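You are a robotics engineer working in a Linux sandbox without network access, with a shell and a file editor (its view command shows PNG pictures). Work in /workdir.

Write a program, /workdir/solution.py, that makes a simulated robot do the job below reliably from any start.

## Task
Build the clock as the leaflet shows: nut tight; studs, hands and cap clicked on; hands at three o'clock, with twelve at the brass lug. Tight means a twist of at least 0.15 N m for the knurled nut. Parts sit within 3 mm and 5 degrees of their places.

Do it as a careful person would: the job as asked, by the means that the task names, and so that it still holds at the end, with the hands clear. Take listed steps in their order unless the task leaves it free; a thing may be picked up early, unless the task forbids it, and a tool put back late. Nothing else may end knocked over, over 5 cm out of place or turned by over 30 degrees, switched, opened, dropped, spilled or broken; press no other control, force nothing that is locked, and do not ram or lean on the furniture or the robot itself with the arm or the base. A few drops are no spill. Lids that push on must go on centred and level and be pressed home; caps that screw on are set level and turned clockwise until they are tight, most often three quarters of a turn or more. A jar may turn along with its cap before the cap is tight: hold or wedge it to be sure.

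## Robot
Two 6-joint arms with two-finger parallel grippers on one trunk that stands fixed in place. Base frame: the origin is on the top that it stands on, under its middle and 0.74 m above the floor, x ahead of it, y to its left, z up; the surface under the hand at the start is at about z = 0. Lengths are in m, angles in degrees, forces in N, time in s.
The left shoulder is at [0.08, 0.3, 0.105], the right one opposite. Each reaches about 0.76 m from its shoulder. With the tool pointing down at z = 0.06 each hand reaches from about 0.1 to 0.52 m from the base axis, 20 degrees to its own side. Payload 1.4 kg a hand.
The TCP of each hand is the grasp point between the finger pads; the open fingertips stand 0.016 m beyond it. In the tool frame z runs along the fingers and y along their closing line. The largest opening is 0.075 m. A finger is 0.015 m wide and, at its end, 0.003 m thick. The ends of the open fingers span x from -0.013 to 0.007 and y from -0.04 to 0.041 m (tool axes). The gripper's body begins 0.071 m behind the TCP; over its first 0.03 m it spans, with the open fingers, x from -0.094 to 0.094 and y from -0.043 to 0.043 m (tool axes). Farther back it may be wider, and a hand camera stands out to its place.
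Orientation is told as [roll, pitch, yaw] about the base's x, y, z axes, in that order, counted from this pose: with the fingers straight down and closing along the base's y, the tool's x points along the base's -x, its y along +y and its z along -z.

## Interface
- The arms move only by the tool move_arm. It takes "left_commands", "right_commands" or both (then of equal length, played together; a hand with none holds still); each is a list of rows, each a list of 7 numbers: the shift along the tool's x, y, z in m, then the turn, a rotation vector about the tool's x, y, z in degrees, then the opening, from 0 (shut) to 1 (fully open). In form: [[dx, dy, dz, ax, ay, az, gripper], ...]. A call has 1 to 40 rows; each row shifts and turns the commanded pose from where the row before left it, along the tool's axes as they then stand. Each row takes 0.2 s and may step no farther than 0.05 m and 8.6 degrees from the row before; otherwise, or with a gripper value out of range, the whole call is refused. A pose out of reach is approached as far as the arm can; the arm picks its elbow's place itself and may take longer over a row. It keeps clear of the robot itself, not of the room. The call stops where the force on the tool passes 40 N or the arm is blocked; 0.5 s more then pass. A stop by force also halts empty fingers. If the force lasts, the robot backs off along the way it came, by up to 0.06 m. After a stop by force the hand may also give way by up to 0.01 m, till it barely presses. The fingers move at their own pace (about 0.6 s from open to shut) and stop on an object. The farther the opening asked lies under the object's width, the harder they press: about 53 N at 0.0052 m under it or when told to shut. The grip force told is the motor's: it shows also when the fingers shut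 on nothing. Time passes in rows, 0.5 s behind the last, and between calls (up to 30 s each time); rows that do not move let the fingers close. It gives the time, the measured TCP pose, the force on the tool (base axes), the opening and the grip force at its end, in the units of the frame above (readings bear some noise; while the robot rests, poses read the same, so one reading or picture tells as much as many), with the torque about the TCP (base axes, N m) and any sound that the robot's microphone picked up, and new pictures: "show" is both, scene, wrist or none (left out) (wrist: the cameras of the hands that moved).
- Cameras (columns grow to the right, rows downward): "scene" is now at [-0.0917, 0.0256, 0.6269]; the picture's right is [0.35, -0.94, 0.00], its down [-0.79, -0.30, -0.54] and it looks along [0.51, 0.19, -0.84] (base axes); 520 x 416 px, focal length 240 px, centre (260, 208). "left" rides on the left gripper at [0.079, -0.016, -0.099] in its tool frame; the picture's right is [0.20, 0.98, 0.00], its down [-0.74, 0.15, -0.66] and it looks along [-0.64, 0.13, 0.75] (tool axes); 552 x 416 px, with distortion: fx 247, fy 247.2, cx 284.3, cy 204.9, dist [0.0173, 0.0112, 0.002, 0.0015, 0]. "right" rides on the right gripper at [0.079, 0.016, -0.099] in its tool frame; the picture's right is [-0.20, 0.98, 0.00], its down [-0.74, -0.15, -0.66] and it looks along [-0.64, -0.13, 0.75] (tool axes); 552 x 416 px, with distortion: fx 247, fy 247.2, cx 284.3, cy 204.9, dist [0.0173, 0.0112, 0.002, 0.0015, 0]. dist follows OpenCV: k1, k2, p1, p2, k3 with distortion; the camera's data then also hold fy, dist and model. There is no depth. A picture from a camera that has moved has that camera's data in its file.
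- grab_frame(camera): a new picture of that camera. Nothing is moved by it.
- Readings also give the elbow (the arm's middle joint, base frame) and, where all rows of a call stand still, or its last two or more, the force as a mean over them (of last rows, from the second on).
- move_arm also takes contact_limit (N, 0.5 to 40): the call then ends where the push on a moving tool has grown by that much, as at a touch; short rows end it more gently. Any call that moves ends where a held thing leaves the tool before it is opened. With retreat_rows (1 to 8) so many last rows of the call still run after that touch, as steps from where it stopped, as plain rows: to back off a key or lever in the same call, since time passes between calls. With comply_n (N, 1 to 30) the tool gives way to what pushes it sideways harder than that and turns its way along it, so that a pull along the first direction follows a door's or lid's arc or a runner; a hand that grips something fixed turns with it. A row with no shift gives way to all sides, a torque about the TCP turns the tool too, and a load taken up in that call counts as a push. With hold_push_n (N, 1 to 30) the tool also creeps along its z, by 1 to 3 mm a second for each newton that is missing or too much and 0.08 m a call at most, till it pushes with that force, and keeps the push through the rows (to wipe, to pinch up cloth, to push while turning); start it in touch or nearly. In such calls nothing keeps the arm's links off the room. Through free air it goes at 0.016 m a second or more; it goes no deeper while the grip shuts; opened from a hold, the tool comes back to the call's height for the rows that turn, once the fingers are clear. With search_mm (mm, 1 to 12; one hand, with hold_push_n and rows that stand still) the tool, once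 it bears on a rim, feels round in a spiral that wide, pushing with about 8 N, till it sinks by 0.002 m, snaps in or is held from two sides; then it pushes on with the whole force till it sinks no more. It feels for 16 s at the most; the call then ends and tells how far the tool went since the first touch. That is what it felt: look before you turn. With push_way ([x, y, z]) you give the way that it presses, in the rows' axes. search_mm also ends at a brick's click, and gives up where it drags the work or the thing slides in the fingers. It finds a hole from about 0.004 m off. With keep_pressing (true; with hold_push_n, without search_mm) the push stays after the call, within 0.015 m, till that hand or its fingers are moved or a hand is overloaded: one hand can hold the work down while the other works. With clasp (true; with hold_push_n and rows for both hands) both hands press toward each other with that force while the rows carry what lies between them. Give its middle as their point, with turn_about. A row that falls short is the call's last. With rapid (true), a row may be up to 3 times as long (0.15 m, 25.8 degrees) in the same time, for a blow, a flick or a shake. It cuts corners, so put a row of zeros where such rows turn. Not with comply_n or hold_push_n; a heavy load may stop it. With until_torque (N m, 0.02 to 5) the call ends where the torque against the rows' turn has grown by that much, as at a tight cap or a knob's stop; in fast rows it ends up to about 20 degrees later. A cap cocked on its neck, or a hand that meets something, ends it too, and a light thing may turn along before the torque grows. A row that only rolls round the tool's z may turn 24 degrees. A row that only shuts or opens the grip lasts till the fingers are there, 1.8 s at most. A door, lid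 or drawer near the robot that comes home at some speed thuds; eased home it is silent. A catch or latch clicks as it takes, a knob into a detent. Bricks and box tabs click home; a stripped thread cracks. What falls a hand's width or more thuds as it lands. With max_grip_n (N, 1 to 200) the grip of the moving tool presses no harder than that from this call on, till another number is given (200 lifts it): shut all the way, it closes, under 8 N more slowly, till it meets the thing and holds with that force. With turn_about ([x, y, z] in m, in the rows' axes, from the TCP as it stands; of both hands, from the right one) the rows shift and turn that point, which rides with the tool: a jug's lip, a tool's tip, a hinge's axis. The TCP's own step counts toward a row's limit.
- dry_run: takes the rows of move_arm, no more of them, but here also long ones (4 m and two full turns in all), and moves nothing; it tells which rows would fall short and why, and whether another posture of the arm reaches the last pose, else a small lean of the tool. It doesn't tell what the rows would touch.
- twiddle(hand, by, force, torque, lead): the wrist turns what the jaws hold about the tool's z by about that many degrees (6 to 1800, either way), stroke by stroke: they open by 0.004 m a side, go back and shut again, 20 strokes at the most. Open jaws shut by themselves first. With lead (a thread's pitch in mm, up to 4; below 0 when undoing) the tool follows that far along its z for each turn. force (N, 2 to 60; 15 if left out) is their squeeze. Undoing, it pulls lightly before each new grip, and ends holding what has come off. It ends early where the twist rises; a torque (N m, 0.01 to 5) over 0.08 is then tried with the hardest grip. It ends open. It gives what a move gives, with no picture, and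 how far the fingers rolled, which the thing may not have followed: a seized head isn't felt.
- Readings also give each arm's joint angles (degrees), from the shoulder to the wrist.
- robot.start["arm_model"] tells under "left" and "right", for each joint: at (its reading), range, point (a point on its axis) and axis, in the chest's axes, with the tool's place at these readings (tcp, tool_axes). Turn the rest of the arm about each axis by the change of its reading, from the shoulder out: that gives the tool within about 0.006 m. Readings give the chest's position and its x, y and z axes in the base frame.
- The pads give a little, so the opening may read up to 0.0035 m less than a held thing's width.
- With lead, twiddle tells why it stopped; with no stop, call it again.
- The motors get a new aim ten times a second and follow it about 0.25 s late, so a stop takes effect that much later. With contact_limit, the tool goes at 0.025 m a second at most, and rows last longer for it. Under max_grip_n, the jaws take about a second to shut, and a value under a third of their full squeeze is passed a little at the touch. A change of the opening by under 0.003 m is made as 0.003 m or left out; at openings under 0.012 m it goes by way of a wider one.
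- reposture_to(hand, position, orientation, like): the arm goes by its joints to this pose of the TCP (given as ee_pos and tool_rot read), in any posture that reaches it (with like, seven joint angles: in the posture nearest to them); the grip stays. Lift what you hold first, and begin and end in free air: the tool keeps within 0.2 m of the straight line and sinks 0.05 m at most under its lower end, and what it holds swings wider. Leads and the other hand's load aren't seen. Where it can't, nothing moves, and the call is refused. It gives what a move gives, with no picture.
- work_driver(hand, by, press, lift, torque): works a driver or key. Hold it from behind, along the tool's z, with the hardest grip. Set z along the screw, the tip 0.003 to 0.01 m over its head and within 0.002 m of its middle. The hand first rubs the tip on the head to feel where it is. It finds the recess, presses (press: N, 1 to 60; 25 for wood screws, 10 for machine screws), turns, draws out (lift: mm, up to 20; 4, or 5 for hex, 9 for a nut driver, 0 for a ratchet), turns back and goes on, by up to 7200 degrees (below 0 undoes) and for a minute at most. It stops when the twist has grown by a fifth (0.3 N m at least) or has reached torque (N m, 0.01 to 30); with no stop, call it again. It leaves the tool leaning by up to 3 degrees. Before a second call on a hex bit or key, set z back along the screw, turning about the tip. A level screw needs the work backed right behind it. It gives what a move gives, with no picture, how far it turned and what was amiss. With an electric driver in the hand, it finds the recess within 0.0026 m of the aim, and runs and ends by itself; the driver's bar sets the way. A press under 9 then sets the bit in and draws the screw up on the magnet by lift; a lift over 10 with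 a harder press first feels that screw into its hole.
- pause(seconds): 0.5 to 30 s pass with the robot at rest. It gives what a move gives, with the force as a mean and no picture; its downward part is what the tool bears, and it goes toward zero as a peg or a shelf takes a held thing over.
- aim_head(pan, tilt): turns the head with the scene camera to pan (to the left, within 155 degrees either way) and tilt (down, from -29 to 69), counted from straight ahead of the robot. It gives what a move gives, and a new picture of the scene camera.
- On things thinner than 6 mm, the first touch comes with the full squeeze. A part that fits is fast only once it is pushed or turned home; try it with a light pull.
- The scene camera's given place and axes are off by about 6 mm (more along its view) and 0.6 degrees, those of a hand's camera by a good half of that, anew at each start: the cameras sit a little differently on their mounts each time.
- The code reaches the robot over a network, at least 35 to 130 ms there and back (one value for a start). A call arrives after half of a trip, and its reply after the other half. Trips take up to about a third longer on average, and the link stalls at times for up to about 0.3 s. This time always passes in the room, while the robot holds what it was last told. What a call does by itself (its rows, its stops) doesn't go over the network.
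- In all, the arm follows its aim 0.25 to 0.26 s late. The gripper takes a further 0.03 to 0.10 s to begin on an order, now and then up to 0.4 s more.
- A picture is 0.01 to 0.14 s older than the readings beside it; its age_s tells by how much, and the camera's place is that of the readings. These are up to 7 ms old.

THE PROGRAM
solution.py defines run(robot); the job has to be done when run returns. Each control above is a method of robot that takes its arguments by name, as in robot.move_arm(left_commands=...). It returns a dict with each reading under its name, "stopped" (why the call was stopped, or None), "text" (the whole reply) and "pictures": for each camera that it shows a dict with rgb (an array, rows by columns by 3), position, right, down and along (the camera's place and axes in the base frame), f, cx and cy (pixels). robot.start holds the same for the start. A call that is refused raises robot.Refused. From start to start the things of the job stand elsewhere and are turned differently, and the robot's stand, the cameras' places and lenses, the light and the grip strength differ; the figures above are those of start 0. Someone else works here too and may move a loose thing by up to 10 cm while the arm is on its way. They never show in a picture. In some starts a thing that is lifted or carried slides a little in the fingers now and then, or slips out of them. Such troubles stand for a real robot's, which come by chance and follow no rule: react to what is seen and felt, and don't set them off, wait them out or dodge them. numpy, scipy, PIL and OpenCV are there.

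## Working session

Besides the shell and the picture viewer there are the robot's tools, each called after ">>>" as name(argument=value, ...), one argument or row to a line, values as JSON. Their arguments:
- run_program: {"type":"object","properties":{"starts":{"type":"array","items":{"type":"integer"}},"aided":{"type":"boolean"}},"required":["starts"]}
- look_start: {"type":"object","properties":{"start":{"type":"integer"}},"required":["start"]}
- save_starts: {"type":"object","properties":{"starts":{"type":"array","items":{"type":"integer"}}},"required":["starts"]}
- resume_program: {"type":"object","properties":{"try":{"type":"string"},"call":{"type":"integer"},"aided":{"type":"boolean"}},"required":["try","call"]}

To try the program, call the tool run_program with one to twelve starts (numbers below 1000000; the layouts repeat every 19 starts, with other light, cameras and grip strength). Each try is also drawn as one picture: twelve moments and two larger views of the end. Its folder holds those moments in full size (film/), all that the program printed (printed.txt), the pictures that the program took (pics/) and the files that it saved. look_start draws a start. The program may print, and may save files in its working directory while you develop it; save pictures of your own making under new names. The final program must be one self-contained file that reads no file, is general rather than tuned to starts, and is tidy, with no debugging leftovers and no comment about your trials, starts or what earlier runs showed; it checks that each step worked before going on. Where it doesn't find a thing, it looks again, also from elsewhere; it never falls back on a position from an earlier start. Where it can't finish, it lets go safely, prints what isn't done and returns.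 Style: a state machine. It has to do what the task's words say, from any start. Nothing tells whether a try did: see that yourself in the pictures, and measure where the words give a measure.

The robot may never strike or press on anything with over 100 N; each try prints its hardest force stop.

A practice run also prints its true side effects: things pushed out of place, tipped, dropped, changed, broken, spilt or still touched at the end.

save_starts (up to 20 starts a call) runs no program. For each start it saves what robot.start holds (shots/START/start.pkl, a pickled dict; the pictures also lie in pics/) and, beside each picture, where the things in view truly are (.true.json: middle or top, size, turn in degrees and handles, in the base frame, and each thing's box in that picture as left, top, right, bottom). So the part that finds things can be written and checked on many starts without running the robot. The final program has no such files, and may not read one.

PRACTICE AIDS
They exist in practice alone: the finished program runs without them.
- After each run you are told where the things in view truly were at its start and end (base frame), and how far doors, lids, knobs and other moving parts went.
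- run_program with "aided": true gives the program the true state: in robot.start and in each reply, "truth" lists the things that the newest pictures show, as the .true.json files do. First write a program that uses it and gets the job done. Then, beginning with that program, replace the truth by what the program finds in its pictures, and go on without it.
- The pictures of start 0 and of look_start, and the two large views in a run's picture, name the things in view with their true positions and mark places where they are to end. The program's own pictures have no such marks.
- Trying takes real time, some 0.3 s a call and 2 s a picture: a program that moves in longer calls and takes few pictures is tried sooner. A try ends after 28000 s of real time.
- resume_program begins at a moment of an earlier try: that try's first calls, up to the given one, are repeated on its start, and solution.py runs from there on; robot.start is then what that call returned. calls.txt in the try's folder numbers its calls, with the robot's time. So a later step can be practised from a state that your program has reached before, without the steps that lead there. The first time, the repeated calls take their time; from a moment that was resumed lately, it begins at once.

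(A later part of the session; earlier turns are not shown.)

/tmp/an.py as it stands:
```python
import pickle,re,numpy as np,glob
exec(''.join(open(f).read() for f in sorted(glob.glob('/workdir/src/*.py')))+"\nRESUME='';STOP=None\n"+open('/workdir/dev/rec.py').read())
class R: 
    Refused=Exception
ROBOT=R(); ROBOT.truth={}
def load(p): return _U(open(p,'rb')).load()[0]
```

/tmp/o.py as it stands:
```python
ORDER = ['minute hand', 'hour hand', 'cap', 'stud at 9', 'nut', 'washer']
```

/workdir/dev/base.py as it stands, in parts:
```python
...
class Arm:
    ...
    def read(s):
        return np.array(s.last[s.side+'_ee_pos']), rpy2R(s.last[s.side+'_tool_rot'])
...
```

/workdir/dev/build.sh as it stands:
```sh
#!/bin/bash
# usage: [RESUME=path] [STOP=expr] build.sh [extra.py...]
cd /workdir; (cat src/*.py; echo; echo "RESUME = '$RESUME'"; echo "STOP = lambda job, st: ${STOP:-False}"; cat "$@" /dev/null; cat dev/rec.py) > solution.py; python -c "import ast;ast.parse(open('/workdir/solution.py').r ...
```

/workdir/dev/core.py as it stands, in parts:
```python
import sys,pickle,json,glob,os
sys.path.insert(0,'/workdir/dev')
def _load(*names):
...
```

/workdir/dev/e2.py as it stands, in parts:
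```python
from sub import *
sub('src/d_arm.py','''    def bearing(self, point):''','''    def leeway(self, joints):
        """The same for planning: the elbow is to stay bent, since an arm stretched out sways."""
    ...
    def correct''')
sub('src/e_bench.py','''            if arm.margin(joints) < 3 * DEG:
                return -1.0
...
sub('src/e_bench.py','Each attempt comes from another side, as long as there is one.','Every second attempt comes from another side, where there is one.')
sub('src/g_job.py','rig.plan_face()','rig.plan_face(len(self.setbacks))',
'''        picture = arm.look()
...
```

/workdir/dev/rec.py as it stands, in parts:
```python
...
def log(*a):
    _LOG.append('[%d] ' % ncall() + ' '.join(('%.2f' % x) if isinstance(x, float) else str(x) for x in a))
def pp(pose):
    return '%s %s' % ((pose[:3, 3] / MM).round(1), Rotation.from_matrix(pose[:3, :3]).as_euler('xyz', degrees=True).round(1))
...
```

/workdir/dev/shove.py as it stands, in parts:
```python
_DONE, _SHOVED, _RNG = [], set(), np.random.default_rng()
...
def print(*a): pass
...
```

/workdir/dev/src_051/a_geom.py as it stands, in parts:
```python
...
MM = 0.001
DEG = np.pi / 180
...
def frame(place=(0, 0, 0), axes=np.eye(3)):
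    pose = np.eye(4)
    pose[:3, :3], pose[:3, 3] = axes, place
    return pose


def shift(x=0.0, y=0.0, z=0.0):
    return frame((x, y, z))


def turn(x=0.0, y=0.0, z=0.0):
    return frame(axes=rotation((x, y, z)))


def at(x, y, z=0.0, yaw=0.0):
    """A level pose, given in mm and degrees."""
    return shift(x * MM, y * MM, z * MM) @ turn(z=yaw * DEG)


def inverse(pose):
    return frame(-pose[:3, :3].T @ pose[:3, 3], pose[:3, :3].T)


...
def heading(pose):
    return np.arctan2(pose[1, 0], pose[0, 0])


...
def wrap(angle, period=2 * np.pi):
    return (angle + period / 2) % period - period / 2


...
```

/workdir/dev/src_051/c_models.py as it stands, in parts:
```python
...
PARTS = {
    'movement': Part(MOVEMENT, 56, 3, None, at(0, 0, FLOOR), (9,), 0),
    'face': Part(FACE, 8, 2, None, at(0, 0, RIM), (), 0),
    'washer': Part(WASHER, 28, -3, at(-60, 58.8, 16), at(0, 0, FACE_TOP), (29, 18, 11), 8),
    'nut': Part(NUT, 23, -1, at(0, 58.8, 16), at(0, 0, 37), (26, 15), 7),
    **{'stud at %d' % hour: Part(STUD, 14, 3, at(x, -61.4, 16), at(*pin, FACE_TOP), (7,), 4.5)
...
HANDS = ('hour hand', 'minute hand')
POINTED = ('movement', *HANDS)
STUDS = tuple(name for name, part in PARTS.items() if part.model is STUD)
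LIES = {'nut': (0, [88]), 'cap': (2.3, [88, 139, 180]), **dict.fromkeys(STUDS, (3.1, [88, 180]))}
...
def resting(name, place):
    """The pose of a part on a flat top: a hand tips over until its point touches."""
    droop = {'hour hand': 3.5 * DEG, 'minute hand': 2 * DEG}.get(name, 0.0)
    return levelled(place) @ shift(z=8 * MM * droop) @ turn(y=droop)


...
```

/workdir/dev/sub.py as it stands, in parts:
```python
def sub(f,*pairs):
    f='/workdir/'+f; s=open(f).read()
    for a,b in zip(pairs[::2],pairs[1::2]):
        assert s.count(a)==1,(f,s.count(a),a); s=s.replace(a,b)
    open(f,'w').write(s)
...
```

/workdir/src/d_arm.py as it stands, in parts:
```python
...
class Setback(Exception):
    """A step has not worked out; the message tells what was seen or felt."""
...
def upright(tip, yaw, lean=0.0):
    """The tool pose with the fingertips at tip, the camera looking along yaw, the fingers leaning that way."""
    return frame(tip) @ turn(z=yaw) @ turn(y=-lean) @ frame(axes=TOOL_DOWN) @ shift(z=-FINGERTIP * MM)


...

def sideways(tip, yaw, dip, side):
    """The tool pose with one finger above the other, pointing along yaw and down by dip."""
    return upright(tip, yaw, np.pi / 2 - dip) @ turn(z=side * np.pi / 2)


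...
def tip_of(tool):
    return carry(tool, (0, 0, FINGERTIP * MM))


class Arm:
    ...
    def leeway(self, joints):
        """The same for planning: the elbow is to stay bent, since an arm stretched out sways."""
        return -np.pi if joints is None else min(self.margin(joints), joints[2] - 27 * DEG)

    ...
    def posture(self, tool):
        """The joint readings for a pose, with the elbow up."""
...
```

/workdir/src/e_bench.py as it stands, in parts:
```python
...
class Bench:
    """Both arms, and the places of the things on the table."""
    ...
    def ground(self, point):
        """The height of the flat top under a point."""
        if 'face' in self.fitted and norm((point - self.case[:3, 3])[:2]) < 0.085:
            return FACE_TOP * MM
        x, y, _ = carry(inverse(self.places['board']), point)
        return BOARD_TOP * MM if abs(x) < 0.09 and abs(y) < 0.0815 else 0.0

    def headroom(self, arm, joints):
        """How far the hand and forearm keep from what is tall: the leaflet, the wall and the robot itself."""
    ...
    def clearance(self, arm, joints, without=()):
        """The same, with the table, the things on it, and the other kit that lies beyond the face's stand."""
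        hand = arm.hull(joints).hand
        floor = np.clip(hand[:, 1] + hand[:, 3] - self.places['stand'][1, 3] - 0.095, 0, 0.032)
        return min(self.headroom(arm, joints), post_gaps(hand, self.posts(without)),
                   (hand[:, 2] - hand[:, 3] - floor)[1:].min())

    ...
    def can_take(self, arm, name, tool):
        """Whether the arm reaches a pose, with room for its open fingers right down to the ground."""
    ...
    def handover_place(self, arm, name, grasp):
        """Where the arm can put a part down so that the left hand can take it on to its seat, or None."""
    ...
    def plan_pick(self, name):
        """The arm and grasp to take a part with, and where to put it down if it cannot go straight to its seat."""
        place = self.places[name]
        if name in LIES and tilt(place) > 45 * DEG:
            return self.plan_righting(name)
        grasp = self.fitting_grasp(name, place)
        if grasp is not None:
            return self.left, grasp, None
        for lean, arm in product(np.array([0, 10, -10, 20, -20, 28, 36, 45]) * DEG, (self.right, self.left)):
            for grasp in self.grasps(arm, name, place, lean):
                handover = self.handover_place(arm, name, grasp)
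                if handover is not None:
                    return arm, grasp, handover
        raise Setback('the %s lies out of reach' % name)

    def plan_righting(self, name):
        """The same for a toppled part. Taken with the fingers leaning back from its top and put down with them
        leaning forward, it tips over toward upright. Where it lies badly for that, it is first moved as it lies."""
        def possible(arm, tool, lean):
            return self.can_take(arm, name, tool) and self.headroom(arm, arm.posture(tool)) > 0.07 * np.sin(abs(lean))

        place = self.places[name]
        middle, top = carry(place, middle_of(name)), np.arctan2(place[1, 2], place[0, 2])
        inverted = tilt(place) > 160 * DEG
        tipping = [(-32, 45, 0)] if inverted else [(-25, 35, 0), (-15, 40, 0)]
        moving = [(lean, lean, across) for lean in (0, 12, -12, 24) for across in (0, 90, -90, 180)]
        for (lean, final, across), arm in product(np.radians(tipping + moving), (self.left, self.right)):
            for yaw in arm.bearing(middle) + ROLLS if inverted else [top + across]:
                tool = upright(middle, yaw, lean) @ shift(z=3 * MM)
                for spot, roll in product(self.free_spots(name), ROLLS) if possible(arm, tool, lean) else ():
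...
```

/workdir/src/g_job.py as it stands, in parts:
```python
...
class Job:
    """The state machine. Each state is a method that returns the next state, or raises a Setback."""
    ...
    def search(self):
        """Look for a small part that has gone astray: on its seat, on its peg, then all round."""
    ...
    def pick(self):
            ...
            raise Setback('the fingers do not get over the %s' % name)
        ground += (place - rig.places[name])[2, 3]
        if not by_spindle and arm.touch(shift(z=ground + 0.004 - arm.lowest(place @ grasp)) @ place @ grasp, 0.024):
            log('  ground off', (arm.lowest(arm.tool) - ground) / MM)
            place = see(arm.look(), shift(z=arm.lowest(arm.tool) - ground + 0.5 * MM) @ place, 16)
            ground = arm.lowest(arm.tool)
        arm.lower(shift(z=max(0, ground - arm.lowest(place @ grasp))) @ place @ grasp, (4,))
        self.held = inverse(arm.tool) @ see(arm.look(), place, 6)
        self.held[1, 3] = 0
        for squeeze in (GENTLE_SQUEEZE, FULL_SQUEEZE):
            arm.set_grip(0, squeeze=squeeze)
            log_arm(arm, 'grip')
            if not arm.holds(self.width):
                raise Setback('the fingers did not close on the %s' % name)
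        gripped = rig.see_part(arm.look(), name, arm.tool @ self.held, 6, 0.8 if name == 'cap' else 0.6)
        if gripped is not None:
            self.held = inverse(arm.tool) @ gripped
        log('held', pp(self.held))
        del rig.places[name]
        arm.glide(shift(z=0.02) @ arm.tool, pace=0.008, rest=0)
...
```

>>> run_program(
  starts=[118,115,112,121,123,117],
  aided=true,
)

```text
start 118: the program ran to its end; ended at 113 s after 55 calls; force stops 0; side effects: none; picture: runs/054_start118/film.png
truly, at the start (base frame, m): clock movement middle [0.384, -0.111, 0.027], turned -22.0 degrees; poured clock face middle [0.326, 0.346, 0.034], turned -90.0 degrees; washer middle [0.261, -0.038, 0.018], turned -119.0 degrees; knurled nut middle [0.231, -0.091, 0.019], turned -119.0 degrees; hour stud middle [0.095, -0.09, 0.022], turned -119.0 degrees; hour hand middle [0.222, -0.025, 0.019], turned -119.0 degrees; minute hand middle [0.147, -0.078, 0.019], turned -29.0 degrees; drying puck middle [0.326, 0.346, 0.015], turned -110.0 degrees; clock case middle [0.357, 0.15, 0.021], turned -90.0 degrees; long frame rail middle [0.332, 0.505, 0.011], turned 0.0 degrees; clock leaflet middle [0.623, 0.175, 0.133], turned -74.0 degrees; short frame rail middle [0.332, 0.554, 0.011], turned 0.0 degrees; long frame rail middle [0.332, 0.603, 0.011], turned 0.0 degrees; peg board middle [0.18, -0.062, 0.01], turned -119.0 degrees; short frame rail middle [0.332, 0.652, 0.011], turned 0.0 degrees
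truly, at the end (base frame, m): clock movement middle [0.384, -0.111, 0.027], turned -22.0 degrees; poured clock face middle [0.326, 0.346, 0.034], turned -90.0 degrees; washer middle [0.261, -0.038, 0.018], turned -119.0 degrees; knurled nut middle [0.231, -0.091, 0.019], turned -119.0 degrees; hour stud middle [0.159, 0.025, 0.022], turned -119.0 degrees; hour stud middle [0.137, -0.013, 0.022], turned -119.0 degrees; hour stud middle [0.116, -0.052, 0.022], turned -119.0 degrees; hour stud middle [0.095, -0.09, 0.022], turned -119.0 degrees; hour hand middle [0.222, -0.025, 0.019], turned -119.0 degrees; minute hand middle [0.183, 0.241, 0.002], turned -43.0 degrees; centre cap middle [0.202, -0.143, 0.021], turned -119.0 degrees; clock case middle [0.357, 0.15, 0.021], turned -90.0 degrees; drying puck middle [0.326, 0.346, 0.015], turned -110.0 degrees; short frame rail middle [0.332, 0.554, 0.011], turned 0.0 degrees; long frame rail middle [0.332, 0.505, 0.011], turned 0.0 degrees; long frame rail middle [0.332, 0.603, 0.011], turned 0.0 degrees

start 115: the program ran to its end; ended at 113 s after 55 calls; force stops 0; side effects: none; picture: runs/054_start115/film.png
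truly, at the start (base frame, m): clock movement middle [0.462, -0.032, 0.027], turned 131.0 degrees; poured clock face middle [0.325, 0.348, 0.034], turned -82.0 degrees; washer middle [0.358, 0.006, 0.018], turned -83.0 degrees; knurled nut middle [0.365, -0.054, 0.019], turned -83.0 degrees; hour hand middle [0.319, -0.006, 0.019], turned -83.0 degrees; minute hand middle [0.289, -0.093, 0.019], turned 7.0 degrees; centre cap middle [0.372, -0.113, 0.021], turned -83.0 degrees; drying puck middle [0.325, 0.348, 0.015], turned -102.0 degrees; clock case middle [0.357, 0.15, 0.021], turned -90.0 degrees; long frame rail middle [0.332, 0.505, 0.011], turned 0.0 degrees; peg board middle [0.307, -0.06, 0.01], turned -83.0 degrees; short frame rail middle [0.332, 0.554, 0.011], turned 0.0 degrees; clock leaflet middle [0.676, 0.197, 0.133], turned -91.0 degrees; long frame rail middle [0.332, 0.603, 0.011], turned 0.0 degrees; short frame rail middle [0.332, 0.652, 0.011], turned 0.0 degrees
truly, at the end (base frame, m): clock movement middle [0.462, -0.032, 0.027], turned 131.0 degrees; poured clock face middle [0.325, 0.348, 0.034], turned -82.0 degrees; washer middle [0.358, 0.005, 0.018], turned -83.0 degrees; knurled nut middle [0.365, -0.054, 0.019], turned -83.0 degrees; hour stud middle [0.239, -0.002, 0.022], turned -83.0 degrees; hour stud middle [0.244, -0.046, 0.022], turned -83.0 degrees; hour stud middle [0.249, -0.09, 0.022], turned -83.0 degrees; hour stud middle [0.254, -0.134, 0.022], turned -83.0 degrees; hour hand middle [0.32, -0.006, 0.019], turned -83.0 degrees; minute hand middle [0.231, 0.063, 0.002], turned -33.0 degrees; centre cap middle [0.372, -0.114, 0.021], turned -83.0 degrees; peg board middle [0.307, -0.061, 0.01], turned -84.0 degrees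; clock case middle [0.357, 0.15, 0.021], turned -90.0 degrees; long frame rail middle [0.332, 0.505, 0.011], turned 0.0 degrees; short frame rail middle [0.332, 0.554, 0.011], turned 0.0 degrees; long frame rail middle [0.332, 0.603, 0.011], turned 0.0 degrees

start 112: the program ran to its end; ended at 118 s after 52 calls; force stops 0; side effects: none; picture: runs/054_start112/film.png
truly, at the start (base frame, m): clock movement middle [0.405, -0.12, 0.027], turned -138.0 degrees; poured clock face middle [0.265, 0.317, 0.034], turned -78.0 degrees; washer middle [0.317, -0.104, 0.018], turned -91.0 degrees; knurled nut middle [0.316, -0.164, 0.019], turned -91.0 degrees; hour hand middle [0.277, -0.111, 0.019], turned -91.0 degrees; minute hand middle [0.236, -0.193, 0.019], turned -1.0 degrees; long frame rail middle [0.332, 0.455, 0.011], turned 0.0 degrees; clock leaflet middle [0.608, 0.203, 0.133], turned -102.0 degrees; peg board middle [0.258, -0.163, 0.01], turned -91.0 degrees; clock case middle [0.357, 0.1, 0.021], turned -90.0 degrees; short frame rail middle [0.332, 0.504, 0.011], turned 0.0 degrees; long frame rail middle [0.332, 0.553, 0.011], turned 0.0 degrees; short frame rail middle [0.332, 0.602, 0.011], turned 0.0 degrees
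truly, at the end (base frame, m): clock movement middle [0.405, -0.12, 0.027], turned -138.0 degrees; poured clock face middle [0.265, 0.317, 0.034], turned -78.0 degrees; washer middle [0.317, -0.104, 0.018], turned -91.0 degrees; knurled nut middle [0.316, -0.164, 0.019], turned -91.0 degrees; hour stud middle [0.196, -0.14, 0.022], turned -91.0 degrees; hour stud middle [0.195, -0.184, 0.022], turned -91.0 degrees; hour stud middle [0.195, -0.228, 0.022], turned -91.0 degrees; hour hand middle [0.277, -0.111, 0.019], turned -91.0 degrees; minute hand middle [0.155, 0.212, 0.002], turned -49.0 degrees; centre cap middle [0.315, -0.224, 0.021], turned -91.0 degrees; drying puck middle [0.265, 0.317, 0.015], turned -98.0 degrees; short frame rail middle [0.332, 0.504, 0.011], turned 0.0 degrees; long frame rail middle [0.332, 0.553, 0.011], turned 0.0 degrees; clock case middle [0.357, 0.1, 0.021], turned -90.0 degrees; long frame rail middle [0.332, 0.455, 0.011], turned 0.0 degrees; short frame rail middle [0.332, 0.602, 0.011], turned 0.0 degrees

start 121: the program ran to its end; ended at 312 s after 169 calls; force stops 0; side effects: none; picture: runs/054_start121/film.png
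truly, at the start (base frame, m): clock movement middle [0.408, -0.195, 0.027], turned -5.0 degrees; poured clock face middle [0.22, 0.245, 0.034], turned -78.0 degrees; washer middle [0.314, -0.177, 0.018], turned -117.0 degrees; knurled nut middle [0.287, -0.231, 0.019], turned -117.0 degrees; hour hand middle [0.275, -0.166, 0.019], turned -117.0 degrees; minute hand middle [0.202, -0.222, 0.019], turned -27.0 degrees; long frame rail middle [0.282, 0.405, 0.011], turned 0.0 degrees; clock leaflet middle [0.529, 0.122, 0.133], turned -90.0 degrees; peg board middle [0.235, -0.205, 0.01], turned -117.0 degrees; short frame rail middle [0.282, 0.454, 0.011], turned 0.0 degrees; long frame rail middle [0.282, 0.503, 0.011], turned 0.0 degrees; clock case middle [0.307, 0.05, 0.021], turned -90.0 degrees; short frame rail middle [0.282, 0.552, 0.011], turned 0.0 degrees
truly, at the end (base frame, m): poured clock face middle [0.22, 0.245, 0.034], turned -78.0 degrees; hour hand middle [0.126, 0.012, 0.003], turned -102.0 degrees; minute hand middle [0.111, 0.183, 0.002], turned -76.0 degrees; clock case middle [0.307, 0.05, 0.021], turned -90.0 degrees; long frame rail middle [0.282, 0.503, 0.011], turned 0.0 degrees; short frame rail middle [0.282, 0.552, 0.011], turned 0.0 degrees; short frame rail middle [0.282, 0.454, 0.011], turned 0.0 degrees; long frame rail middle [0.282, 0.405, 0.011], turned 0.0 degrees; drying puck middle [0.22, 0.245, 0.015], turned -98.0 degrees; peg board middle [0.234, -0.205, 0.01], turned -116.0 degrees; back board middle [0.282, 0.73, 0.016], turned -90.0 degrees; painted panel middle [0.196, 0.903, 0.009], turned 98.0 degrees; clock leaflet middle [0.529, 0.122, 0.133], turned -90.0 degrees

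start 123: the program ran to its end; ended at 113 s after 52 calls; force stops 0; side effects: none; picture: runs/054_start123/film.png
truly, at the start (base frame, m): clock movement middle [0.305, -0.196, 0.027], turned -59.0 degrees; poured clock face middle [0.317, 0.363, 0.034], turned -100.0 degrees; washer middle [0.417, 0.023, 0.018], turned -86.0 degrees; knurled nut middle [0.421, -0.036, 0.019], turned -86.0 degrees; hour stud middle [0.306, -0.11, 0.022], turned -86.0 degrees; hour hand middle [0.378, 0.014, 0.019], turned -86.0 degrees; minute hand middle [0.343, -0.072, 0.019], turned 4.0 degrees; centre cap middle [0.425, -0.096, 0.021], turned -86.0 degrees; drying puck middle [0.317, 0.363, 0.015], turned -120.0 degrees; clock case middle [0.357, 0.15, 0.021], turned -90.0 degrees; long frame rail middle [0.332, 0.505, 0.011], turned 0.0 degrees; clock leaflet middle [0.651, 0.251, 0.133], turned -98.0 degrees; peg board middle [0.363, -0.04, 0.01], turned -86.0 degrees; short frame rail middle [0.332, 0.554, 0.011], turned 0.0 degrees; long frame rail middle [0.332, 0.603, 0.011], turned 0.0 degrees; short frame rail middle [0.332, 0.652, 0.011], turned 0.0 degrees
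truly, at the end (base frame, m): clock movement middle [0.305, -0.196, 0.027], turned -59.0 degrees; poured clock face middle [0.317, 0.363, 0.034], turned -100.0 degrees; washer middle [0.417, 0.023, 0.018], turned -86.0 degrees; knurled nut middle [0.421, -0.037, 0.019], turned -86.0 degrees; hour stud middle [0.297, 0.021, 0.022], turned -86.0 degrees; hour stud middle [0.3, -0.022, 0.022], turned -86.0 degrees; hour stud middle [0.303, -0.066, 0.022], turned -86.0 degrees; hour stud middle [0.306, -0.11, 0.022], turned -86.0 degrees; hour hand middle [0.378, 0.014, 0.019], turned -86.0 degrees; minute hand middle [0.223, 0.238, 0.002], turned -31.0 degrees; centre cap middle [0.425, -0.096, 0.021], turned -86.0 degrees; clock case middle [0.357, 0.15, 0.021], turned -90.0 degrees; drying puck middle [0.317, 0.363, 0.015], turned -120.0 degrees; long frame rail middle [0.332, 0.505, 0.011], turned 0.0 degrees; short frame rail middle [0.332, 0.554, 0.011], turned 0.0 degrees; long frame rail middle [0.332, 0.603, 0.011], turned 0.0 degrees

start 117: the program ran to its end; ended at 109 s after 51 calls; force stops 0; side effects: none; picture: runs/054_start117/film.png
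truly, at the start (base frame, m): clock movement middle [0.494, 0.043, 0.027], turned -174.0 degrees; poured clock face middle [0.22, 0.31, 0.034], turned -79.0 degrees; washer middle [0.462, -0.066, 0.018], turned -92.0 degrees; knurled nut middle [0.459, -0.126, 0.019], turned -92.0 degrees; hour stud middle [0.337, -0.187, 0.022], turned -92.0 degrees; hour hand middle [0.421, -0.071, 0.019], turned -92.0 degrees; minute hand middle [0.378, -0.153, 0.019], turned -2.0 degrees; centre cap middle [0.457, -0.186, 0.021], turned -92.0 degrees; long frame rail middle [0.332, 0.455, 0.011], turned 0.0 degrees; peg board middle [0.401, -0.124, 0.01], turned -92.0 degrees; clock case middle [0.357, 0.1, 0.021], turned -90.0 degrees; short frame rail middle [0.332, 0.504, 0.011], turned 0.0 degrees; long frame rail middle [0.332, 0.553, 0.011], turned 0.0 degrees; short frame rail middle [0.332, 0.602, 0.011], turned 0.0 degrees; clock leaflet middle [0.649, 0.026, 0.133], turned -91.0 degrees
truly, at the end (base frame, m): clock movement middle [0.494, 0.043, 0.027], turned -174.0 degrees; poured clock face middle [0.22, 0.31, 0.034], turned -79.0 degrees; washer middle [0.462, -0.066, 0.018], turned -92.0 degrees; knurled nut middle [0.459, -0.126, 0.019], turned -92.0 degrees; hour stud middle [0.342, -0.055, 0.022], turned -92.0 degrees; hour stud middle [0.34, -0.099, 0.022], turned -92.0 degrees; hour stud middle [0.339, -0.143, 0.022], turned -92.0 degrees; hour stud middle [0.337, -0.187, 0.022], turned -92.0 degrees; hour hand middle [0.421, -0.071, 0.019], turned -92.0 degrees; minute hand middle [0.166, -0.032, 0.002], turned -37.0 degrees; centre cap middle [0.457, -0.186, 0.021], turned -92.0 degrees; long frame rail middle [0.332, 0.553, 0.011], turned 0.0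 degrees; short frame rail middle [0.332, 0.504, 0.011], turned 0.0 degrees; short frame rail middle [0.332, 0.602, 0.011], turned 0.0 degrees; long frame rail middle [0.332, 0.455, 0.011], turned 0.0 degrees; clock case middle [0.357, 0.1, 0.021], turned -90.0 degrees
```

```bash
cd /workdir && tail -12 runs/054_start118/log.txt | cut -c1-200; echo; grep "SETBACK\|RESULT\|SHOVED\|Error\|=====" runs/054_start121/log.txt | cut -c1-200 | tail -50
```

```text
    else: _run(ROBOT)
          ~~~~^^^^^^^
  File "solution.py", line 2091, in run
    Job(robot).run()
    ~~~~~~~~~~~~~~^^
  File "solution.py", line 1523, in run
    state = getattr(self, state.name.lower())()
  File "solution.py", line 2134, in _shove
    log('SHOVED', self.name, pp(self.target), '->', pp(tool @ self.held))
                                                       ~~~~~^~~~~~~~~~~
ValueError: matmul: Input operand 1 does not have enough dimensions (has 0, gufunc core with signature (n?,k),(k,m?)->(n?,m?) requires 1)


[0] ===== SURVEY None t=0
[3] ===== CALIBRATE None t=6
[25] ===== CHOOSE None t=72
[25] ===== PICK minute hand t=72
[43] ===== HAND_OVER minute hand t=98
[51] SETBACK minute hand the right hand cannot reach the place
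[51] ===== RECOVER minute hand t=112
[55] SETBACK minute hand the right hand cannot reach the place
[55] ===== RECOVER minute hand t=115
[59] ===== SEARCH minute hand t=123
[91] ===== EXAMINE minute hand t=195
[91] ===== PICK minute hand t=195
[92] SETBACK minute hand the left hand cannot reach the place
[92] ===== RECOVER minute hand t=196
[96] ===== SEARCH minute hand t=200
[100] ===== EXAMINE minute hand t=204
[100] ===== PICK minute hand t=204
[101] SETBACK minute hand the left hand cannot reach the place
[101] ===== RECOVER minute hand t=212
[105] ===== SEARCH minute hand t=215
[109] ===== EXAMINE minute hand t=228
[109] ===== PICK minute hand t=228
[109] SETBACK minute hand the minute hand lies out of reach
[109] ===== RECOVER minute hand t=228
[113] ===== SEARCH minute hand t=231
[117] ===== EXAMINE minute hand t=244
[117] ===== PICK minute hand t=244
[117] SETBACK minute hand the minute hand lies out of reach
[117] ===== RECOVER minute hand t=244
[121] ===== SEARCH minute hand t=247
[125] ===== EXAMINE minute hand t=258
[125] ===== PICK minute hand t=258
[125] SETBACK minute hand the minute hand lies out of reach
[125] ===== RECOVER minute hand t=258
[127] SETBACK minute hand the left hand cannot reach the place
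[127] ===== RECOVER minute hand t=259
[131] ===== SEARCH minute hand t=262
[135] ===== EXAMINE minute hand t=269
[135] ===== PICK minute hand t=269
[135] SETBACK minute hand the minute hand lies out of reach
[135] ===== RECOVER minute hand t=269
[135] ===== GIVE_UP minute hand t=269
[135] RESULT minute hand FAILED ['the right hand cannot reach the place', 'the right hand cannot reach the place', 'the left hand cannot reach the place', 'the left hand cannot reach the place', 'the 
[138] ===== CHOOSE minute hand t=272
[138] ===== PICK hour hand t=272
[160] ===== HAND_OVER hour hand t=299
    log('SHOVED', self.name, pp(self.target), '->', pp(tool @ self.held))
ValueError: matmul: Input operand 1 does not have enough dimensions (has 0, gufunc core with signature (n?,k),(k,m?)->(n?,m?) requires 1)
```

```bash
cd /workdir && python - <<'EOF'
import glob,re,pickle
L={}
for d in sorted(glob.glob('/workdir/runs/04[1-6]_start*'))+sorted(glob.glob('/workdir/runs/038_start*'))+sorted(glob.glob('/workdir/runs/037_start*'))+sorted(glob.glob('/workdir/runs/052_start*')):
    s=int(d.split('start')[1]); 
    try: t=open(d+'/log.txt').read()
    except: continue
    m=re.search(r'\[(\d+)\] ===== PICK washer',t)
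    if m and 'CHECK_FACE' in t[:m.start()] and glob.glob(d+'/ck_%s_PICK.pkl'%m.group(1)): L.setdefault(s%19,d+'/ck_%s_PICK.pkl'%m.group(1))
print(len(L),sorted(L)); pickle.dump(L,open('/tmp/L.pkl','wb'))
EOF
time python /tmp/map.py
```

```text
18 [0, 1, 2, 3, 4, 5, 6, 7, 8, 9, 10, 11, 12, 13, 15, 16, 17, 18]
Counter({('cap', ('left',)): 165, ('minute hand', ('left',)): 164, ('stud at 9', ('left',)): 117, ('hour hand', ('left',)): 37, ('washer', ('left',)): 35, ('minute hand', ('right',)): 26, ('minute hand', (None, 'left')): 15, ('minute hand', (None, None)): 11, ('hour hand', ('right',)): 7, ('cap', ('right',)): 3, ('stud at 9', ('right',)): 2, ('hour hand', (None, 'left')): 2, ('hour hand', (None, None)): 2, ('washer', (None, 'left')): 1, ('stud at 9', (None, 'left')): 1})
2 minute hand [150. 130.] [169.  70.] 63 [None, None] 0.0
2 minute hand [150. 130.] [135. 223.] 63 [None, 'left'] 0.1
3 minute hand [240. -65.] [298. -48.] 53 [None, None] 0.0
4 minute hand [140. 130.] [123. 199.] 49 [None, 'left'] 0.0
4 minute hand [140. 130.] [ 68. 149.] 49 [None, 'left'] 0.1
4 minute hand [140. 130.] [129.  63.] 49 [None, None] 0.0
4 minute hand [140. 130.] [ 83. 157.] 49 [None, 'left'] 0.0
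5 minute hand [155. 125.] [123. 209.] 47 [None, 'left'] 0.1
5 minute hand [155. 125.] [182.  71.] 47 [None, None] 0.0
6 minute hand [180. 115.] [108. 171.] 59 [None, 'left'] 0.0
6 minute hand [180. 115.] [ 91. 130.] 59 [None, 'left'] 0.1
6 minute hand [180. 115.] [ 96. 169.] 59 [None, 'left'] 0.1
7 washer [145. 130.] [119. 226.] -64 [None, 'left'] 0.9
7 hour hand [145. 130.] [87. 90.] -101 [None, 'left'] 0.1
7 hour hand [145. 130.] [113. 177.] -101 [None, 'left'] 0.1
7 hour hand [145. 130.] [ 91. 156.] -101 [None, None] 0.1
7 minute hand [145. 130.] [86. 61.] 4 [None, None] 0.2
7 minute hand [145. 130.] [117. 195.] 4 [None, 'left'] 0.0
8 stud at 9 [125. 135.] [109. 199.] -38 [None, 'left'] 0.1
8 minute hand [125. 135.] [ 37. 105.] 52 [None, 'left'] 0.1
10 hour hand [250. -35.] [280. -87.] -126 [None, None] 0.0
13 minute hand [175. 120.] [212.  41.] 45 [None, None] 0.3
15 minute hand [125. 135.] [ 60. 116.] 52 [None, 'left'] 0.1
15 minute hand [125. 135.] [ 86. 168.] 52 [None, 'left'] 0.1
15 minute hand [125. 135.] [ 69. 171.] 52 [None, None] 0.1
15 minute hand [125. 135.] [107. 221.] 52 [None, None] 0.1
15 minute hand [125. 135.] [106. 194.] 52 [None, 'left'] 0.1
16 minute hand [180. 115.] [103. 168.] 59 [None, 'left'] 0.0
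16 minute hand [180. 115.] [238. 177.] 59 [None, None] 0.0
16 minute hand [180. 115.] [ 95. 139.] 59 [None, 'left'] 0.1
17 minute hand [175. 120.] [108. 166.] 60 [None, None] 0.1
18 minute hand [335.   0.] [279. -32.] 48 [None, None] 0.0
{(0, 'minu'): (335, 0), (1, 'minu'): (180, 120), (2, 'minu'): (150, 130), (3, 'minu'): (240, -65), (4, 'minu'): (140, 130), (5, 'minu'): (155, 125), (6, 'minu'): (180, 115), (7, 'minu'): (145, 130), (8, 'minu'): (125, 135), (9, 'minu'): (205, -80), (10, 'minu'): (250, -35), (11, 'minu'): (180, 115), (12, 'minu'): (325, -10), (13, 'minu'): (175, 120), (15, 'minu'): (125, 135), (16, 'minu'): (180, 115), (17, 'minu'): (175, 120), (18, 'minu'): (335, 0)}
real	0m17.169s
user	0m32.768s
sys	0m0.087s
```

```bash
cd /workdir && cat > /tmp/why.py <<'EOF'
exec(open('/tmp/an.py').read())
L=pickle.load(open('/tmp/L.pkl','rb')); names=list(PARTS)
for k,name,x,y,h in [(17,'minute hand',108,166,60),(15,'minute hand',69,171,52),(15,'minute hand',107,221,52),(4,'minute hand',107,207,53),(7,'minute hand',117,195,4),(7,'hour hand',91,156,-101),(7,'minute hand',86,61,4),(13,'minute hand',212,41,45),(2,'minute hand',169,70,63)]:
    rig=load(L[k]).rig; rig.left.declined=[]; rig.right.declined=[]; rig.fitted=names[:names.index(name)]
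    for n in rig.fitted: rig.places.pop(n,None)
    place=rig.places[name]=resting(name,at(x,y,0,h)); print(k,name,x,y,h,'board',pp(rig.places['board']))
    for arm in (rig.right,rig.left):
        for yaw in (0,np.pi):
            s=''
            for lean in (-20,-10,0,10,20,28,36,45):
                g=upright((0,0,1.5*MM),yaw,lean*DEG); tool=place@g; j=arm.posture(tool); j2=arm.posture(shift(z=.03)@tool)
                lw=min(arm.leeway(j),arm.leeway(j2))/DEG
                if lw<3: s+=' %d:lim'%lean; continue
                c=rig.clearance(arm,j,[name])/MM; hd=rig.headroom(arm,j)/MM
                s+=' %d:(h%.0f c%.0f %s)'%(lean,hd,c,'' if c<3 else 'fing' if not rig.can_take(arm,name,tool) else 'noHO' if rig.handover_place(arm,name,g) is None else 'OK')
            print('   ',arm.side,round(yaw/DEG),s)
EOF
python /tmp/why.py
```

```text
17 minute hand 108 166 60 board [ 258.  -164.3    0. ] [  0.    0.  -90.7]
    right 0  -20:lim -10:lim 0:lim 10:(h-24 c-24 ) 20:(h-10 c-10 ) 28:(h-16 c-16 ) 36:(h-23 c-23 ) 45:(h-34 c-34 )
    right 180  -20:lim -10:lim 0:lim 10:lim 20:lim 28:lim 36:lim 45:lim
    left 0  -20:(h-16 c-16 ) -10:(h-16 c-16 ) 0:lim 10:lim 20:lim 28:lim 36:lim 45:lim
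    left 180  -20:(h-26 c-26 ) -10:(h2 c2 ) 0:(h0 c0 ) 10:(h-4 c-4 ) 20:(h-2 c-2 ) 28:(h-4 c-4 ) 36:(h-4 c-4 ) 45:(h-6 c-6 )
15 minute hand 69 171 52 board [259.1 -59.5   0. ] [   0.     0.  -102.5]
    right 0  -20:lim -10:lim 0:lim 10:(h-45 c-45 ) 20:(h-35 c-35 ) 28:(h-44 c-44 ) 36:(h-45 c-45 ) 45:(h-45 c-45 )
    right 180  -20:lim -10:lim 0:lim 10:lim 20:lim 28:lim 36:lim 45:lim
    left 0  -20:(h-22 c-22 ) -10:(h-21 c-21 ) 0:lim 10:lim 20:lim 28:lim 36:lim 45:lim
    left 180  -20:(h-37 c-37 ) -10:(h-14 c-14 ) 0:(h-8 c-8 ) 10:(h-8 c-8 ) 20:(h-6 c-6 ) 28:(h-8 c-8 ) 36:(h-11 c-11 ) 45:(h-21 c-21 )
15 minute hand 107 221 52 board [259.1 -59.5   0. ] [   0.     0.  -102.5]
    right 0  -20:lim -10:lim 0:lim 10:lim 20:(h-45 c-45 ) 28:(h-45 c-45 ) 36:(h-30 c-30 ) 45:(h-41 c-41 )
    right 180  -20:lim -10:lim 0:lim 10:lim 20:lim 28:lim 36:lim 45:lim
    left 0  -20:(h-19 c-19 ) -10:(h-25 c-25 ) 0:(h-27 c-27 ) 10:(h-26 c-26 ) 20:lim 28:lim 36:lim 45:lim
    left 180  -20:(h-9 c-9 ) -10:(h-5 c-5 ) 0:(h-4 c-4 ) 10:(h-13 c-13 ) 20:(h-21 c-21 ) 28:(h-24 c-24 ) 36:lim 45:lim
4 minute hand 107 207 53 board [180.4 -58.6   0. ] [   0.     0.  -120.3]
    right 0  -20:lim -10:lim 0:lim 10:lim 20:(h-45 c-45 ) 28:(h-33 c-33 ) 36:(h-28 c-28 ) 45:(h-43 c-43 )
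    right 180  -20:lim -10:lim 0:lim 10:lim 20:lim 28:lim 36:lim 45:lim
    left 0  -20:(h-10 c-10 ) -10:(h-11 c-11 ) 0:(h-11 c-11 ) 10:(h-12 c-12 ) 20:lim 28:lim 36:lim 45:lim
    left 180  -20:(h-1 c-1 ) -10:(h-0 c-0 ) 0:(h4 c4 OK) 10:(h3 c3 OK) 20:(h-5 c-5 ) 28:(h-9 c-9 ) 36:(h-11 c-11 ) 45:lim
7 minute hand 117 195 4 board [ 235.2 -206.     0. ] [   0.     0.  -117.6]
    right 0  -20:lim -10:lim 0:lim 10:lim 20:lim 28:(h-45 c-45 ) 36:(h-45 c-45 ) 45:(h-45 c-45 )
    right 180  -20:(h-45 c-45 ) -10:(h-45 c-45 ) 0:lim 10:lim 20:lim 28:lim 36:lim 45:lim
    left 0  -20:(h16 c1 ) -10:(h14 c14 OK) 0:(h17 c17 OK) 10:(h19 c19 OK) 20:(h13 c13 OK) 28:(h8 c8 OK) 36:(h5 c5 OK) 45:(h4 c4 noHO)
    left 180  -20:(h4 c4 OK) -10:(h4 c4 OK) 0:(h4 c4 OK) 10:lim 20:lim 28:lim 36:lim 45:lim
7 hour hand 91 156 -101 board [ 235.2 -206.     0. ] [   0.     0.  -117.6]
    right 0  -20:lim -10:lim 0:lim 10:lim 20:lim 28:lim 36:lim 45:lim
    right 180  -20:lim -10:lim 0:(h-42 c-42 ) 10:(h-17 c-17 ) 20:(h-20 c-20 ) 28:(h-19 c-19 ) 36:(h-24 c-24 ) 45:(h-27 c-27 )
    left 0  -20:(h-22 c-22 ) -10:(h-9 c-9 ) 0:(h-10 c-10 ) 10:(h-23 c-23 ) 20:(h-30 c-30 ) 28:(h-30 c-30 ) 36:(h-30 c-30 ) 45:(h-30 c-30 )
    left 180  -20:lim -10:lim 0:lim 10:lim 20:lim 28:lim 36:lim 45:lim
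7 minute hand 86 61 4 board [ 235.2 -206.     0. ] [   0.     0.  -117.6]
    right 0  -20:(h2 c2 ) -10:(h-14 c-14 ) 0:(h-23 c-23 ) 10:(h-25 c-25 ) 20:(h-25 c-25 ) 28:(h-45 c-45 ) 36:(h-45 c-45 ) 45:(h-45 c-45 )
    right 180  -20:(h-45 c-45 ) -10:(h-45 c-45 ) 0:(h-45 c-45 ) 10:(h-16 c-16 ) 20:(h0 c0 ) 28:(h14 c-6 ) 36:lim 45:lim
    left 0  -20:(h2 c2 ) -10:(h-14 c-14 ) 0:(h-23 c-23 ) 10:(h-25 c-25 ) 20:(h-20 c-20 ) 28:(h-45 c-45 ) 36:(h-45 c-45 ) 45:(h-45 c-45 )
    left 180  -20:(h-45 c-45 ) -10:(h-45 c-45 ) 0:(h-43 c-43 ) 10:(h-14 c-14 ) 20:(h0 c0 ) 28:(h14 c-6 ) 36:lim 45:lim
13 minute hand 212 41 45 board [307.3 -48.4   0. ] [  0.    0.  -97.9]
    right 0  -20:lim -10:lim 0:(h79 c13 fing) 10:(h67 c15 fing) 20:(h58 c17 fing) 28:(h53 c18 fing) 36:(h49 c19 OK) 45:(h47 c5 noHO)
    right 180  -20:lim -10:lim 0:lim 10:lim 20:lim 28:lim 36:lim 45:lim
    left 0  -20:(h112 c-3 ) -10:(h94 c10 fing) 0:(h79 c13 fing) 10:(h67 c15 fing) 20:(h58 c17 fing) 28:(h53 c18 fing) 36:lim 45:lim
    left 180  -20:(h32 c20 fing) -10:(h54 c19 fing) 0:(h77 c18 fing) 10:(h96 c17 fing) 20:(h111 c15 fing) 28:(h124 c-1 ) 36:(h138 c-18 ) 45:(h145 c-30 )
2 minute hand 169 70 63 board [245.8 -40.6   0. ] [  0.   0. -97.]
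    right 0  -20:lim -10:lim 0:(h55 c17 fing) 10:(h46 c16 fing) 20:(h42 c15 fing) 28:(h40 c14 fing) 36:(h39 c12 fing) 45:(h32 c5 fing)
    right 180  -20:lim -10:lim 0:lim 10:lim 20:lim 28:lim 36:lim 45:lim
    left 0  -20:(h82 c14 fing) -10:(h67 c18 fing) 0:(h55 c17 fing) 10:lim 20:lim 28:lim 36:lim 45:lim
    left 180  -20:(h23 c6 fing) -10:(h39 c10 fing) 0:(h55 c13 fing) 10:(h66 c15 fing) 20:(h80 c16 fing) 28:(h91 c11 fing) 36:(h104 c-1 ) 45:(h93 c-5 )
```

```bash
cd /workdir && for d in runs/04[2-9]_start* runs/050_start*; do grep -H "RESULT" $d/log.txt 2>/dev/null | sed 's/runs\///; s/\/log.txt//' ; done | grep "hand\|washer" | grep -v "RESULT stud\|RESULT cap\|RESULT nut" | cut -c1-260; echo; for d in runs/049_start* runs/050_start*; do grep -H "RESULT.*FAILED" $d/log.txt 2>/dev/null | sed 's/runs\///; s/\/log.txt//' | python -c "
import sys,ast,collections
for l in sys.stdin:
    a,b=l.split('FAILED'); print(a,dict(collections.Counter(s[-38:] for s in ast.literal_eval(b))))"; done
```

```text
046_start71:[175] RESULT hour hand FAILED ['the fingers did not close on the hour hand', 'the fingers did not close on the hour hand', 'the fingers did not close on the hour hand', 'the hour hand lies out of reach', 'the hour hand lies out of reach', 'the hour

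049_start71:[339] RESULT cap  {'dropped on purpose': 1, 'the fingers did not close on the cap': 1, 'p has toppled where no hand gets at it': 5}
049_start71:[454] RESULT stud at 3  {'dropped on purpose': 1, '3 has toppled where no hand gets at it': 5, 'the stud at 3 lies out of reach': 1}
049_start72:[348] RESULT stud at 3  {'dropped on purpose': 1, '3 had toppled and has been turned over': 1, 'the left hand cannot reach the place': 5}
049_start72:[711] RESULT stud at 6  {'dropped on purpose': 1, 'the stud at 6 is not to be found': 6}
049_start78:[806] RESULT stud at 6  {'dropped on purpose': 1, 'the stud at 6 is not to be found': 6}
049_start82:[354] RESULT cap  {'dropped on purpose': 1, 'the fingers did not close on the cap': 3, 'p had toppled and has been turned over': 1, 'the left hand cannot reach the place': 2}
049_start82:[577] RESULT stud at 6  {'dropped on purpose': 1, '6 had toppled and has been turned over': 2, 'the left hand cannot reach the place': 4}
050_start72:[759] RESULT stud at 3  {'dropped on purpose': 1, '3 has toppled where no hand gets at it': 1, 'fingers did not close on the stud at 3': 3, 'the stud at 3 is not where it lay': 4}
050_start72:[910] RESULT nut  {'dropped on purpose': 1, 't has toppled where no hand gets at it': 2, 'the nut lies out of reach': 2, 'the nut is not where it lay': 4}
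050_start76:[190] RESULT cap  {'dropped on purpose': 1, 'p has toppled where no hand gets at it': 8}
050_start76:[335] RESULT stud at 12  {'dropped on purpose': 1, '2 has toppled where no hand gets at it': 8}
050_start76:[488] RESULT stud at 3  {'dropped on purpose': 1, '3 has toppled where no hand gets at it': 8}
050_start77:[199] RESULT cap  {'dropped on purpose': 1, 'the cap lies out of reach': 3, 'p has toppled where no hand gets at it': 1, 'the cap has been moved': 1, 'the cap is not where it lay': 3}
050_start77:[858] RESULT nut  {'dropped on purpose': 1, 'the nut is not to be found': 8}
050_start80:[190] RESULT cap  {'dropped on purpose': 1, 'the cap lies out of reach': 6, 'the cap is not where it lay': 2}
050_start80:[336] RESULT stud at 12  {'dropped on purpose': 1, 'the stud at 12 lies out of reach': 8}
050_start80:[759] RESULT nut  {'dropped on purpose': 1, 'the nut is not to be found': 8}
050_start82:[313] RESULT cap  {'dropped on purpose': 1, 'p had toppled and has been turned over': 1, 'the cap is not where it lay': 7}
050_start82:[495] RESULT stud at 3  {'dropped on purpose': 1, 'the stud at 3 is not where it lay': 8}
```

```bash
cd /workdir && cat > /tmp/fix.py <<'EOF'
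import sys; sys.path.insert(0,'/workdir/dev')
from sub import *
sub('src/c_models.py',
'''POINTED = ('movement', *HANDS)
''','''BLADES = {'hour hand': (12, [22]), 'minute hand': (9, [24, 46])}
"""The width of a hand's blade, and how far from the hub the fingers can take it."""
POINTED = ('movement', *HANDS)
''')
sub('src/d_arm.py',
'''def sideways(tip''','''def squared(grasp):
    """A grasp askew of a hand's blade, as it is once the closing fingers have turned the blade their way."""
    return frame(tip_of(grasp)) @ turn(z=-wrap(heading(grasp), np.pi)) @ frame(-tip_of(grasp)) @ grasp


def sideways(tip''')
sub('src/e_bench.py',
'''                    return arm, grasp, handover
        raise Setback('the %s lies out of reach' % name)
''','''                    return arm, grasp, handover
        if name in HANDS and place[2, 3] < self.ground(place[:3, 3]) + 5 * MM:
            return self.plan_by_blade(name)
        raise Setback('the %s lies out of reach' % name)

    def plan_by_blade(self, name):
        """The same for a hand whose hub is not to be got at."""
        for skew, lean, along, yaw, arm in product((0, 20, -20, 36, -36), (0, 12, -12, 24, 36), BLADES[name][1],
                                                   (0, 180), (self.left, self.right)):
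            grasp = upright((along * MM, 0, 0), (yaw + skew) * DEG, lean * DEG)
            if self.can_take(arm, name, self.places[name] @ grasp):
                handover = self.handover_place(arm, name, squared(grasp))
                if handover is not None:
                    log('by blade', arm.side, skew, lean, along, yaw)
                    return arm, grasp, handover
        raise Setback('the %s lies out of reach' % name)
''')
sub('src/g_job.py',
'''        self.held[1, 3] = 0
''','''        self.held[1, 3] = 0
        if name in HANDS and tip_of(grasp)[0] > 10 * MM:
            self.held, self.width = inverse(squared(grasp)), BLADES[name][0] * MM
''')
EOF
python /tmp/fix.py; sed -i "s/while n<12:/while n<(40 if name in HANDS else 4):/" /tmp/map.py; time python /tmp/map.py | head -50
```

```text
Counter({('minute hand', ('left',)): 582, ('hour hand', ('left',)): 127, ('minute hand', ('right',)): 110, ('cap', ('left',)): 55, ('stud at 9', ('left',)): 38, ('hour hand', ('right',)): 31, ('minute hand', (None, 'left')): 19, ('washer', ('left',)): 12, ('minute hand', (None, None)): 9, ('stud at 9', (None, 'left')): 2, ('hour hand', (None, None)): 1, ('hour hand', (None, 'left')): 1, ('cap', (None, 'left')): 1})
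1 minute hand [180. 120.] [120. 191.] 59 [None, 'left'] 0.1
2 minute hand [150. 130.] [135. 223.] 63 [None, 'left'] 0.1
2 minute hand [150. 130.] [228. 169.] 63 [None, None] 0.1
2 minute hand [150. 130.] [229. 159.] 63 [None, None] 0.1
2 minute hand [150. 130.] [129. 224.] 63 [None, 'left'] 0.1
3 hour hand [240. -65.] [321. -17.] -127 [None, None] 0.1
3 minute hand [240. -65.] [298. -60.] 53 [None, None] 0.4
4 minute hand [140. 130.] [123. 199.] 49 [None, 'left'] 0.0
4 minute hand [140. 130.] [129. 214.] 49 [None, 'left'] 0.0
4 minute hand [140. 130.] [117. 191.] 49 [None, 'left'] 0.0
5 minute hand [155. 125.] [123. 209.] 47 [None, 'left'] 0.1
5 minute hand [155. 125.] [106. 195.] 47 [None, 'left'] 0.1
5 minute hand [155. 125.] [111. 207.] 47 [None, 'left'] 0.1
7 stud at 9 [145. 130.] [119. 226.] -14 [None, 'left'] 1.0
7 hour hand [145. 130.] [ 71. 178.] -101 [None, 'left'] 0.4
7 minute hand [145. 130.] [196. 183.] 4 [None, None] 0.1
7 cap [145. 130.] [104. 209.] -43 [None, 'left'] 0.1
8 stud at 9 [125. 135.] [109. 199.] -38 [None, 'left'] 0.1
8 minute hand [125. 135.] [ 75. 175.] 52 [None, 'left'] 0.6
8 minute hand [125. 135.] [112. 199.] 52 [None, 'left'] 0.1
8 minute hand [125. 135.] [113. 205.] 52 [None, 'left'] 0.1
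13 minute hand [175. 120.] [106. 189.] 45 [None, 'left'] 0.0
15 minute hand [125. 135.] [ 69. 171.] 52 [None, 'left'] 0.5
15 minute hand [125. 135.] [107. 221.] 52 [None, None] 1.2
15 minute hand [125. 135.] [106. 194.] 52 [None, 'left'] 0.1
15 minute hand [125. 135.] [135. 218.] 52 [None, 'left'] 0.1
15 minute hand [125. 135.] [128. 221.] 52 [None, 'left'] 0.1
15 minute hand [125. 135.] [128. 224.] 52 [None, 'left'] 0.2
16 minute hand [180. 115.] [238. 177.] 59 [None, None] 0.1
17 minute hand [175. 120.] [122. 198.] 60 [None, 'left'] 0.3
18 minute hand [335.   0.] [343.  58.] 48 [None, None] 0.1
18 minute hand [335.   0.] [334.  57.] 48 [None, None] 0.1
18 minute hand [335.   0.] [333.  55.] 48 [None, None] 0.1
{(0, 'minu'): (335, 0), (1, 'minu'): (180, 120), (2, 'minu'): (150, 130), (3, 'minu'): (240, -65), (4, 'minu'): (140, 130), (5, 'minu'): (155, 125), (6, 'minu'): (180, 115), (7, 'minu'): (145, 130), (8, 'minu'): (125, 135), (9, 'minu'): (205, -80), (10, 'minu'): (250, -35), (11, 'minu'): (180, 115), (12, 'minu'): (325, -10), (13, 'minu'): (175, 120), (15, 'minu'): (125, 135), (16, 'minu'): (180, 115), (17, 'minu'): (175, 120), (18, 'minu'): (335, 0)}
real	0m54.623s
user	1m45.615s
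sys	0m0.165s
```

```bash
cd /workdir && cat >> dev/shove.py <<'EOF'
_plan_pick, _FORCED = Bench.plan_pick, set()
def _forced(self, name):
    if name in HANDS and name in _SHOVED and name not in _FORCED and self.places[name][2, 3] < 0.005 and _JOB[0].setbacks:
        _FORCED.add(name)
        for skew, lean, along, yaw, arm in product(_RNG.permutation((36, -36, 20, -20)), _RNG.permutation((0, 12, -12, 24)), _RNG.permutation(BLADES[name][1]), (0, 180), (self.left, self.right)):
            grasp = upright((along * MM, 0, 0), (yaw + skew) * DEG, lean * DEG)
            if self.can_take(arm, name, self.places[name] @ grasp) and self.headroom(arm, arm.posture(self.places[name] @ grasp)) > 0.03:
                handover = self.handover_place(arm, name, squared(grasp))
                if handover is not None:
                    log('by blade FORCED', arm.side, skew, lean, along, yaw); return arm, grasp, handover
    return _plan_pick(self, name)
_JOB = []
_job_init = Job.__init__
def _ji(self, robot): _job_init(self, robot); _JOB.append(self)
Job.__init__ = _ji
if FORCE: Bench.plan_pick = _forced
EOF
echo "FORCE = True; ORDER = ['minute hand', 'hour hand', 'cap']" > /tmp/o.py; dev/build.sh /tmp/o.py dev/shove.py && echo ok
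```

```text
ok
```

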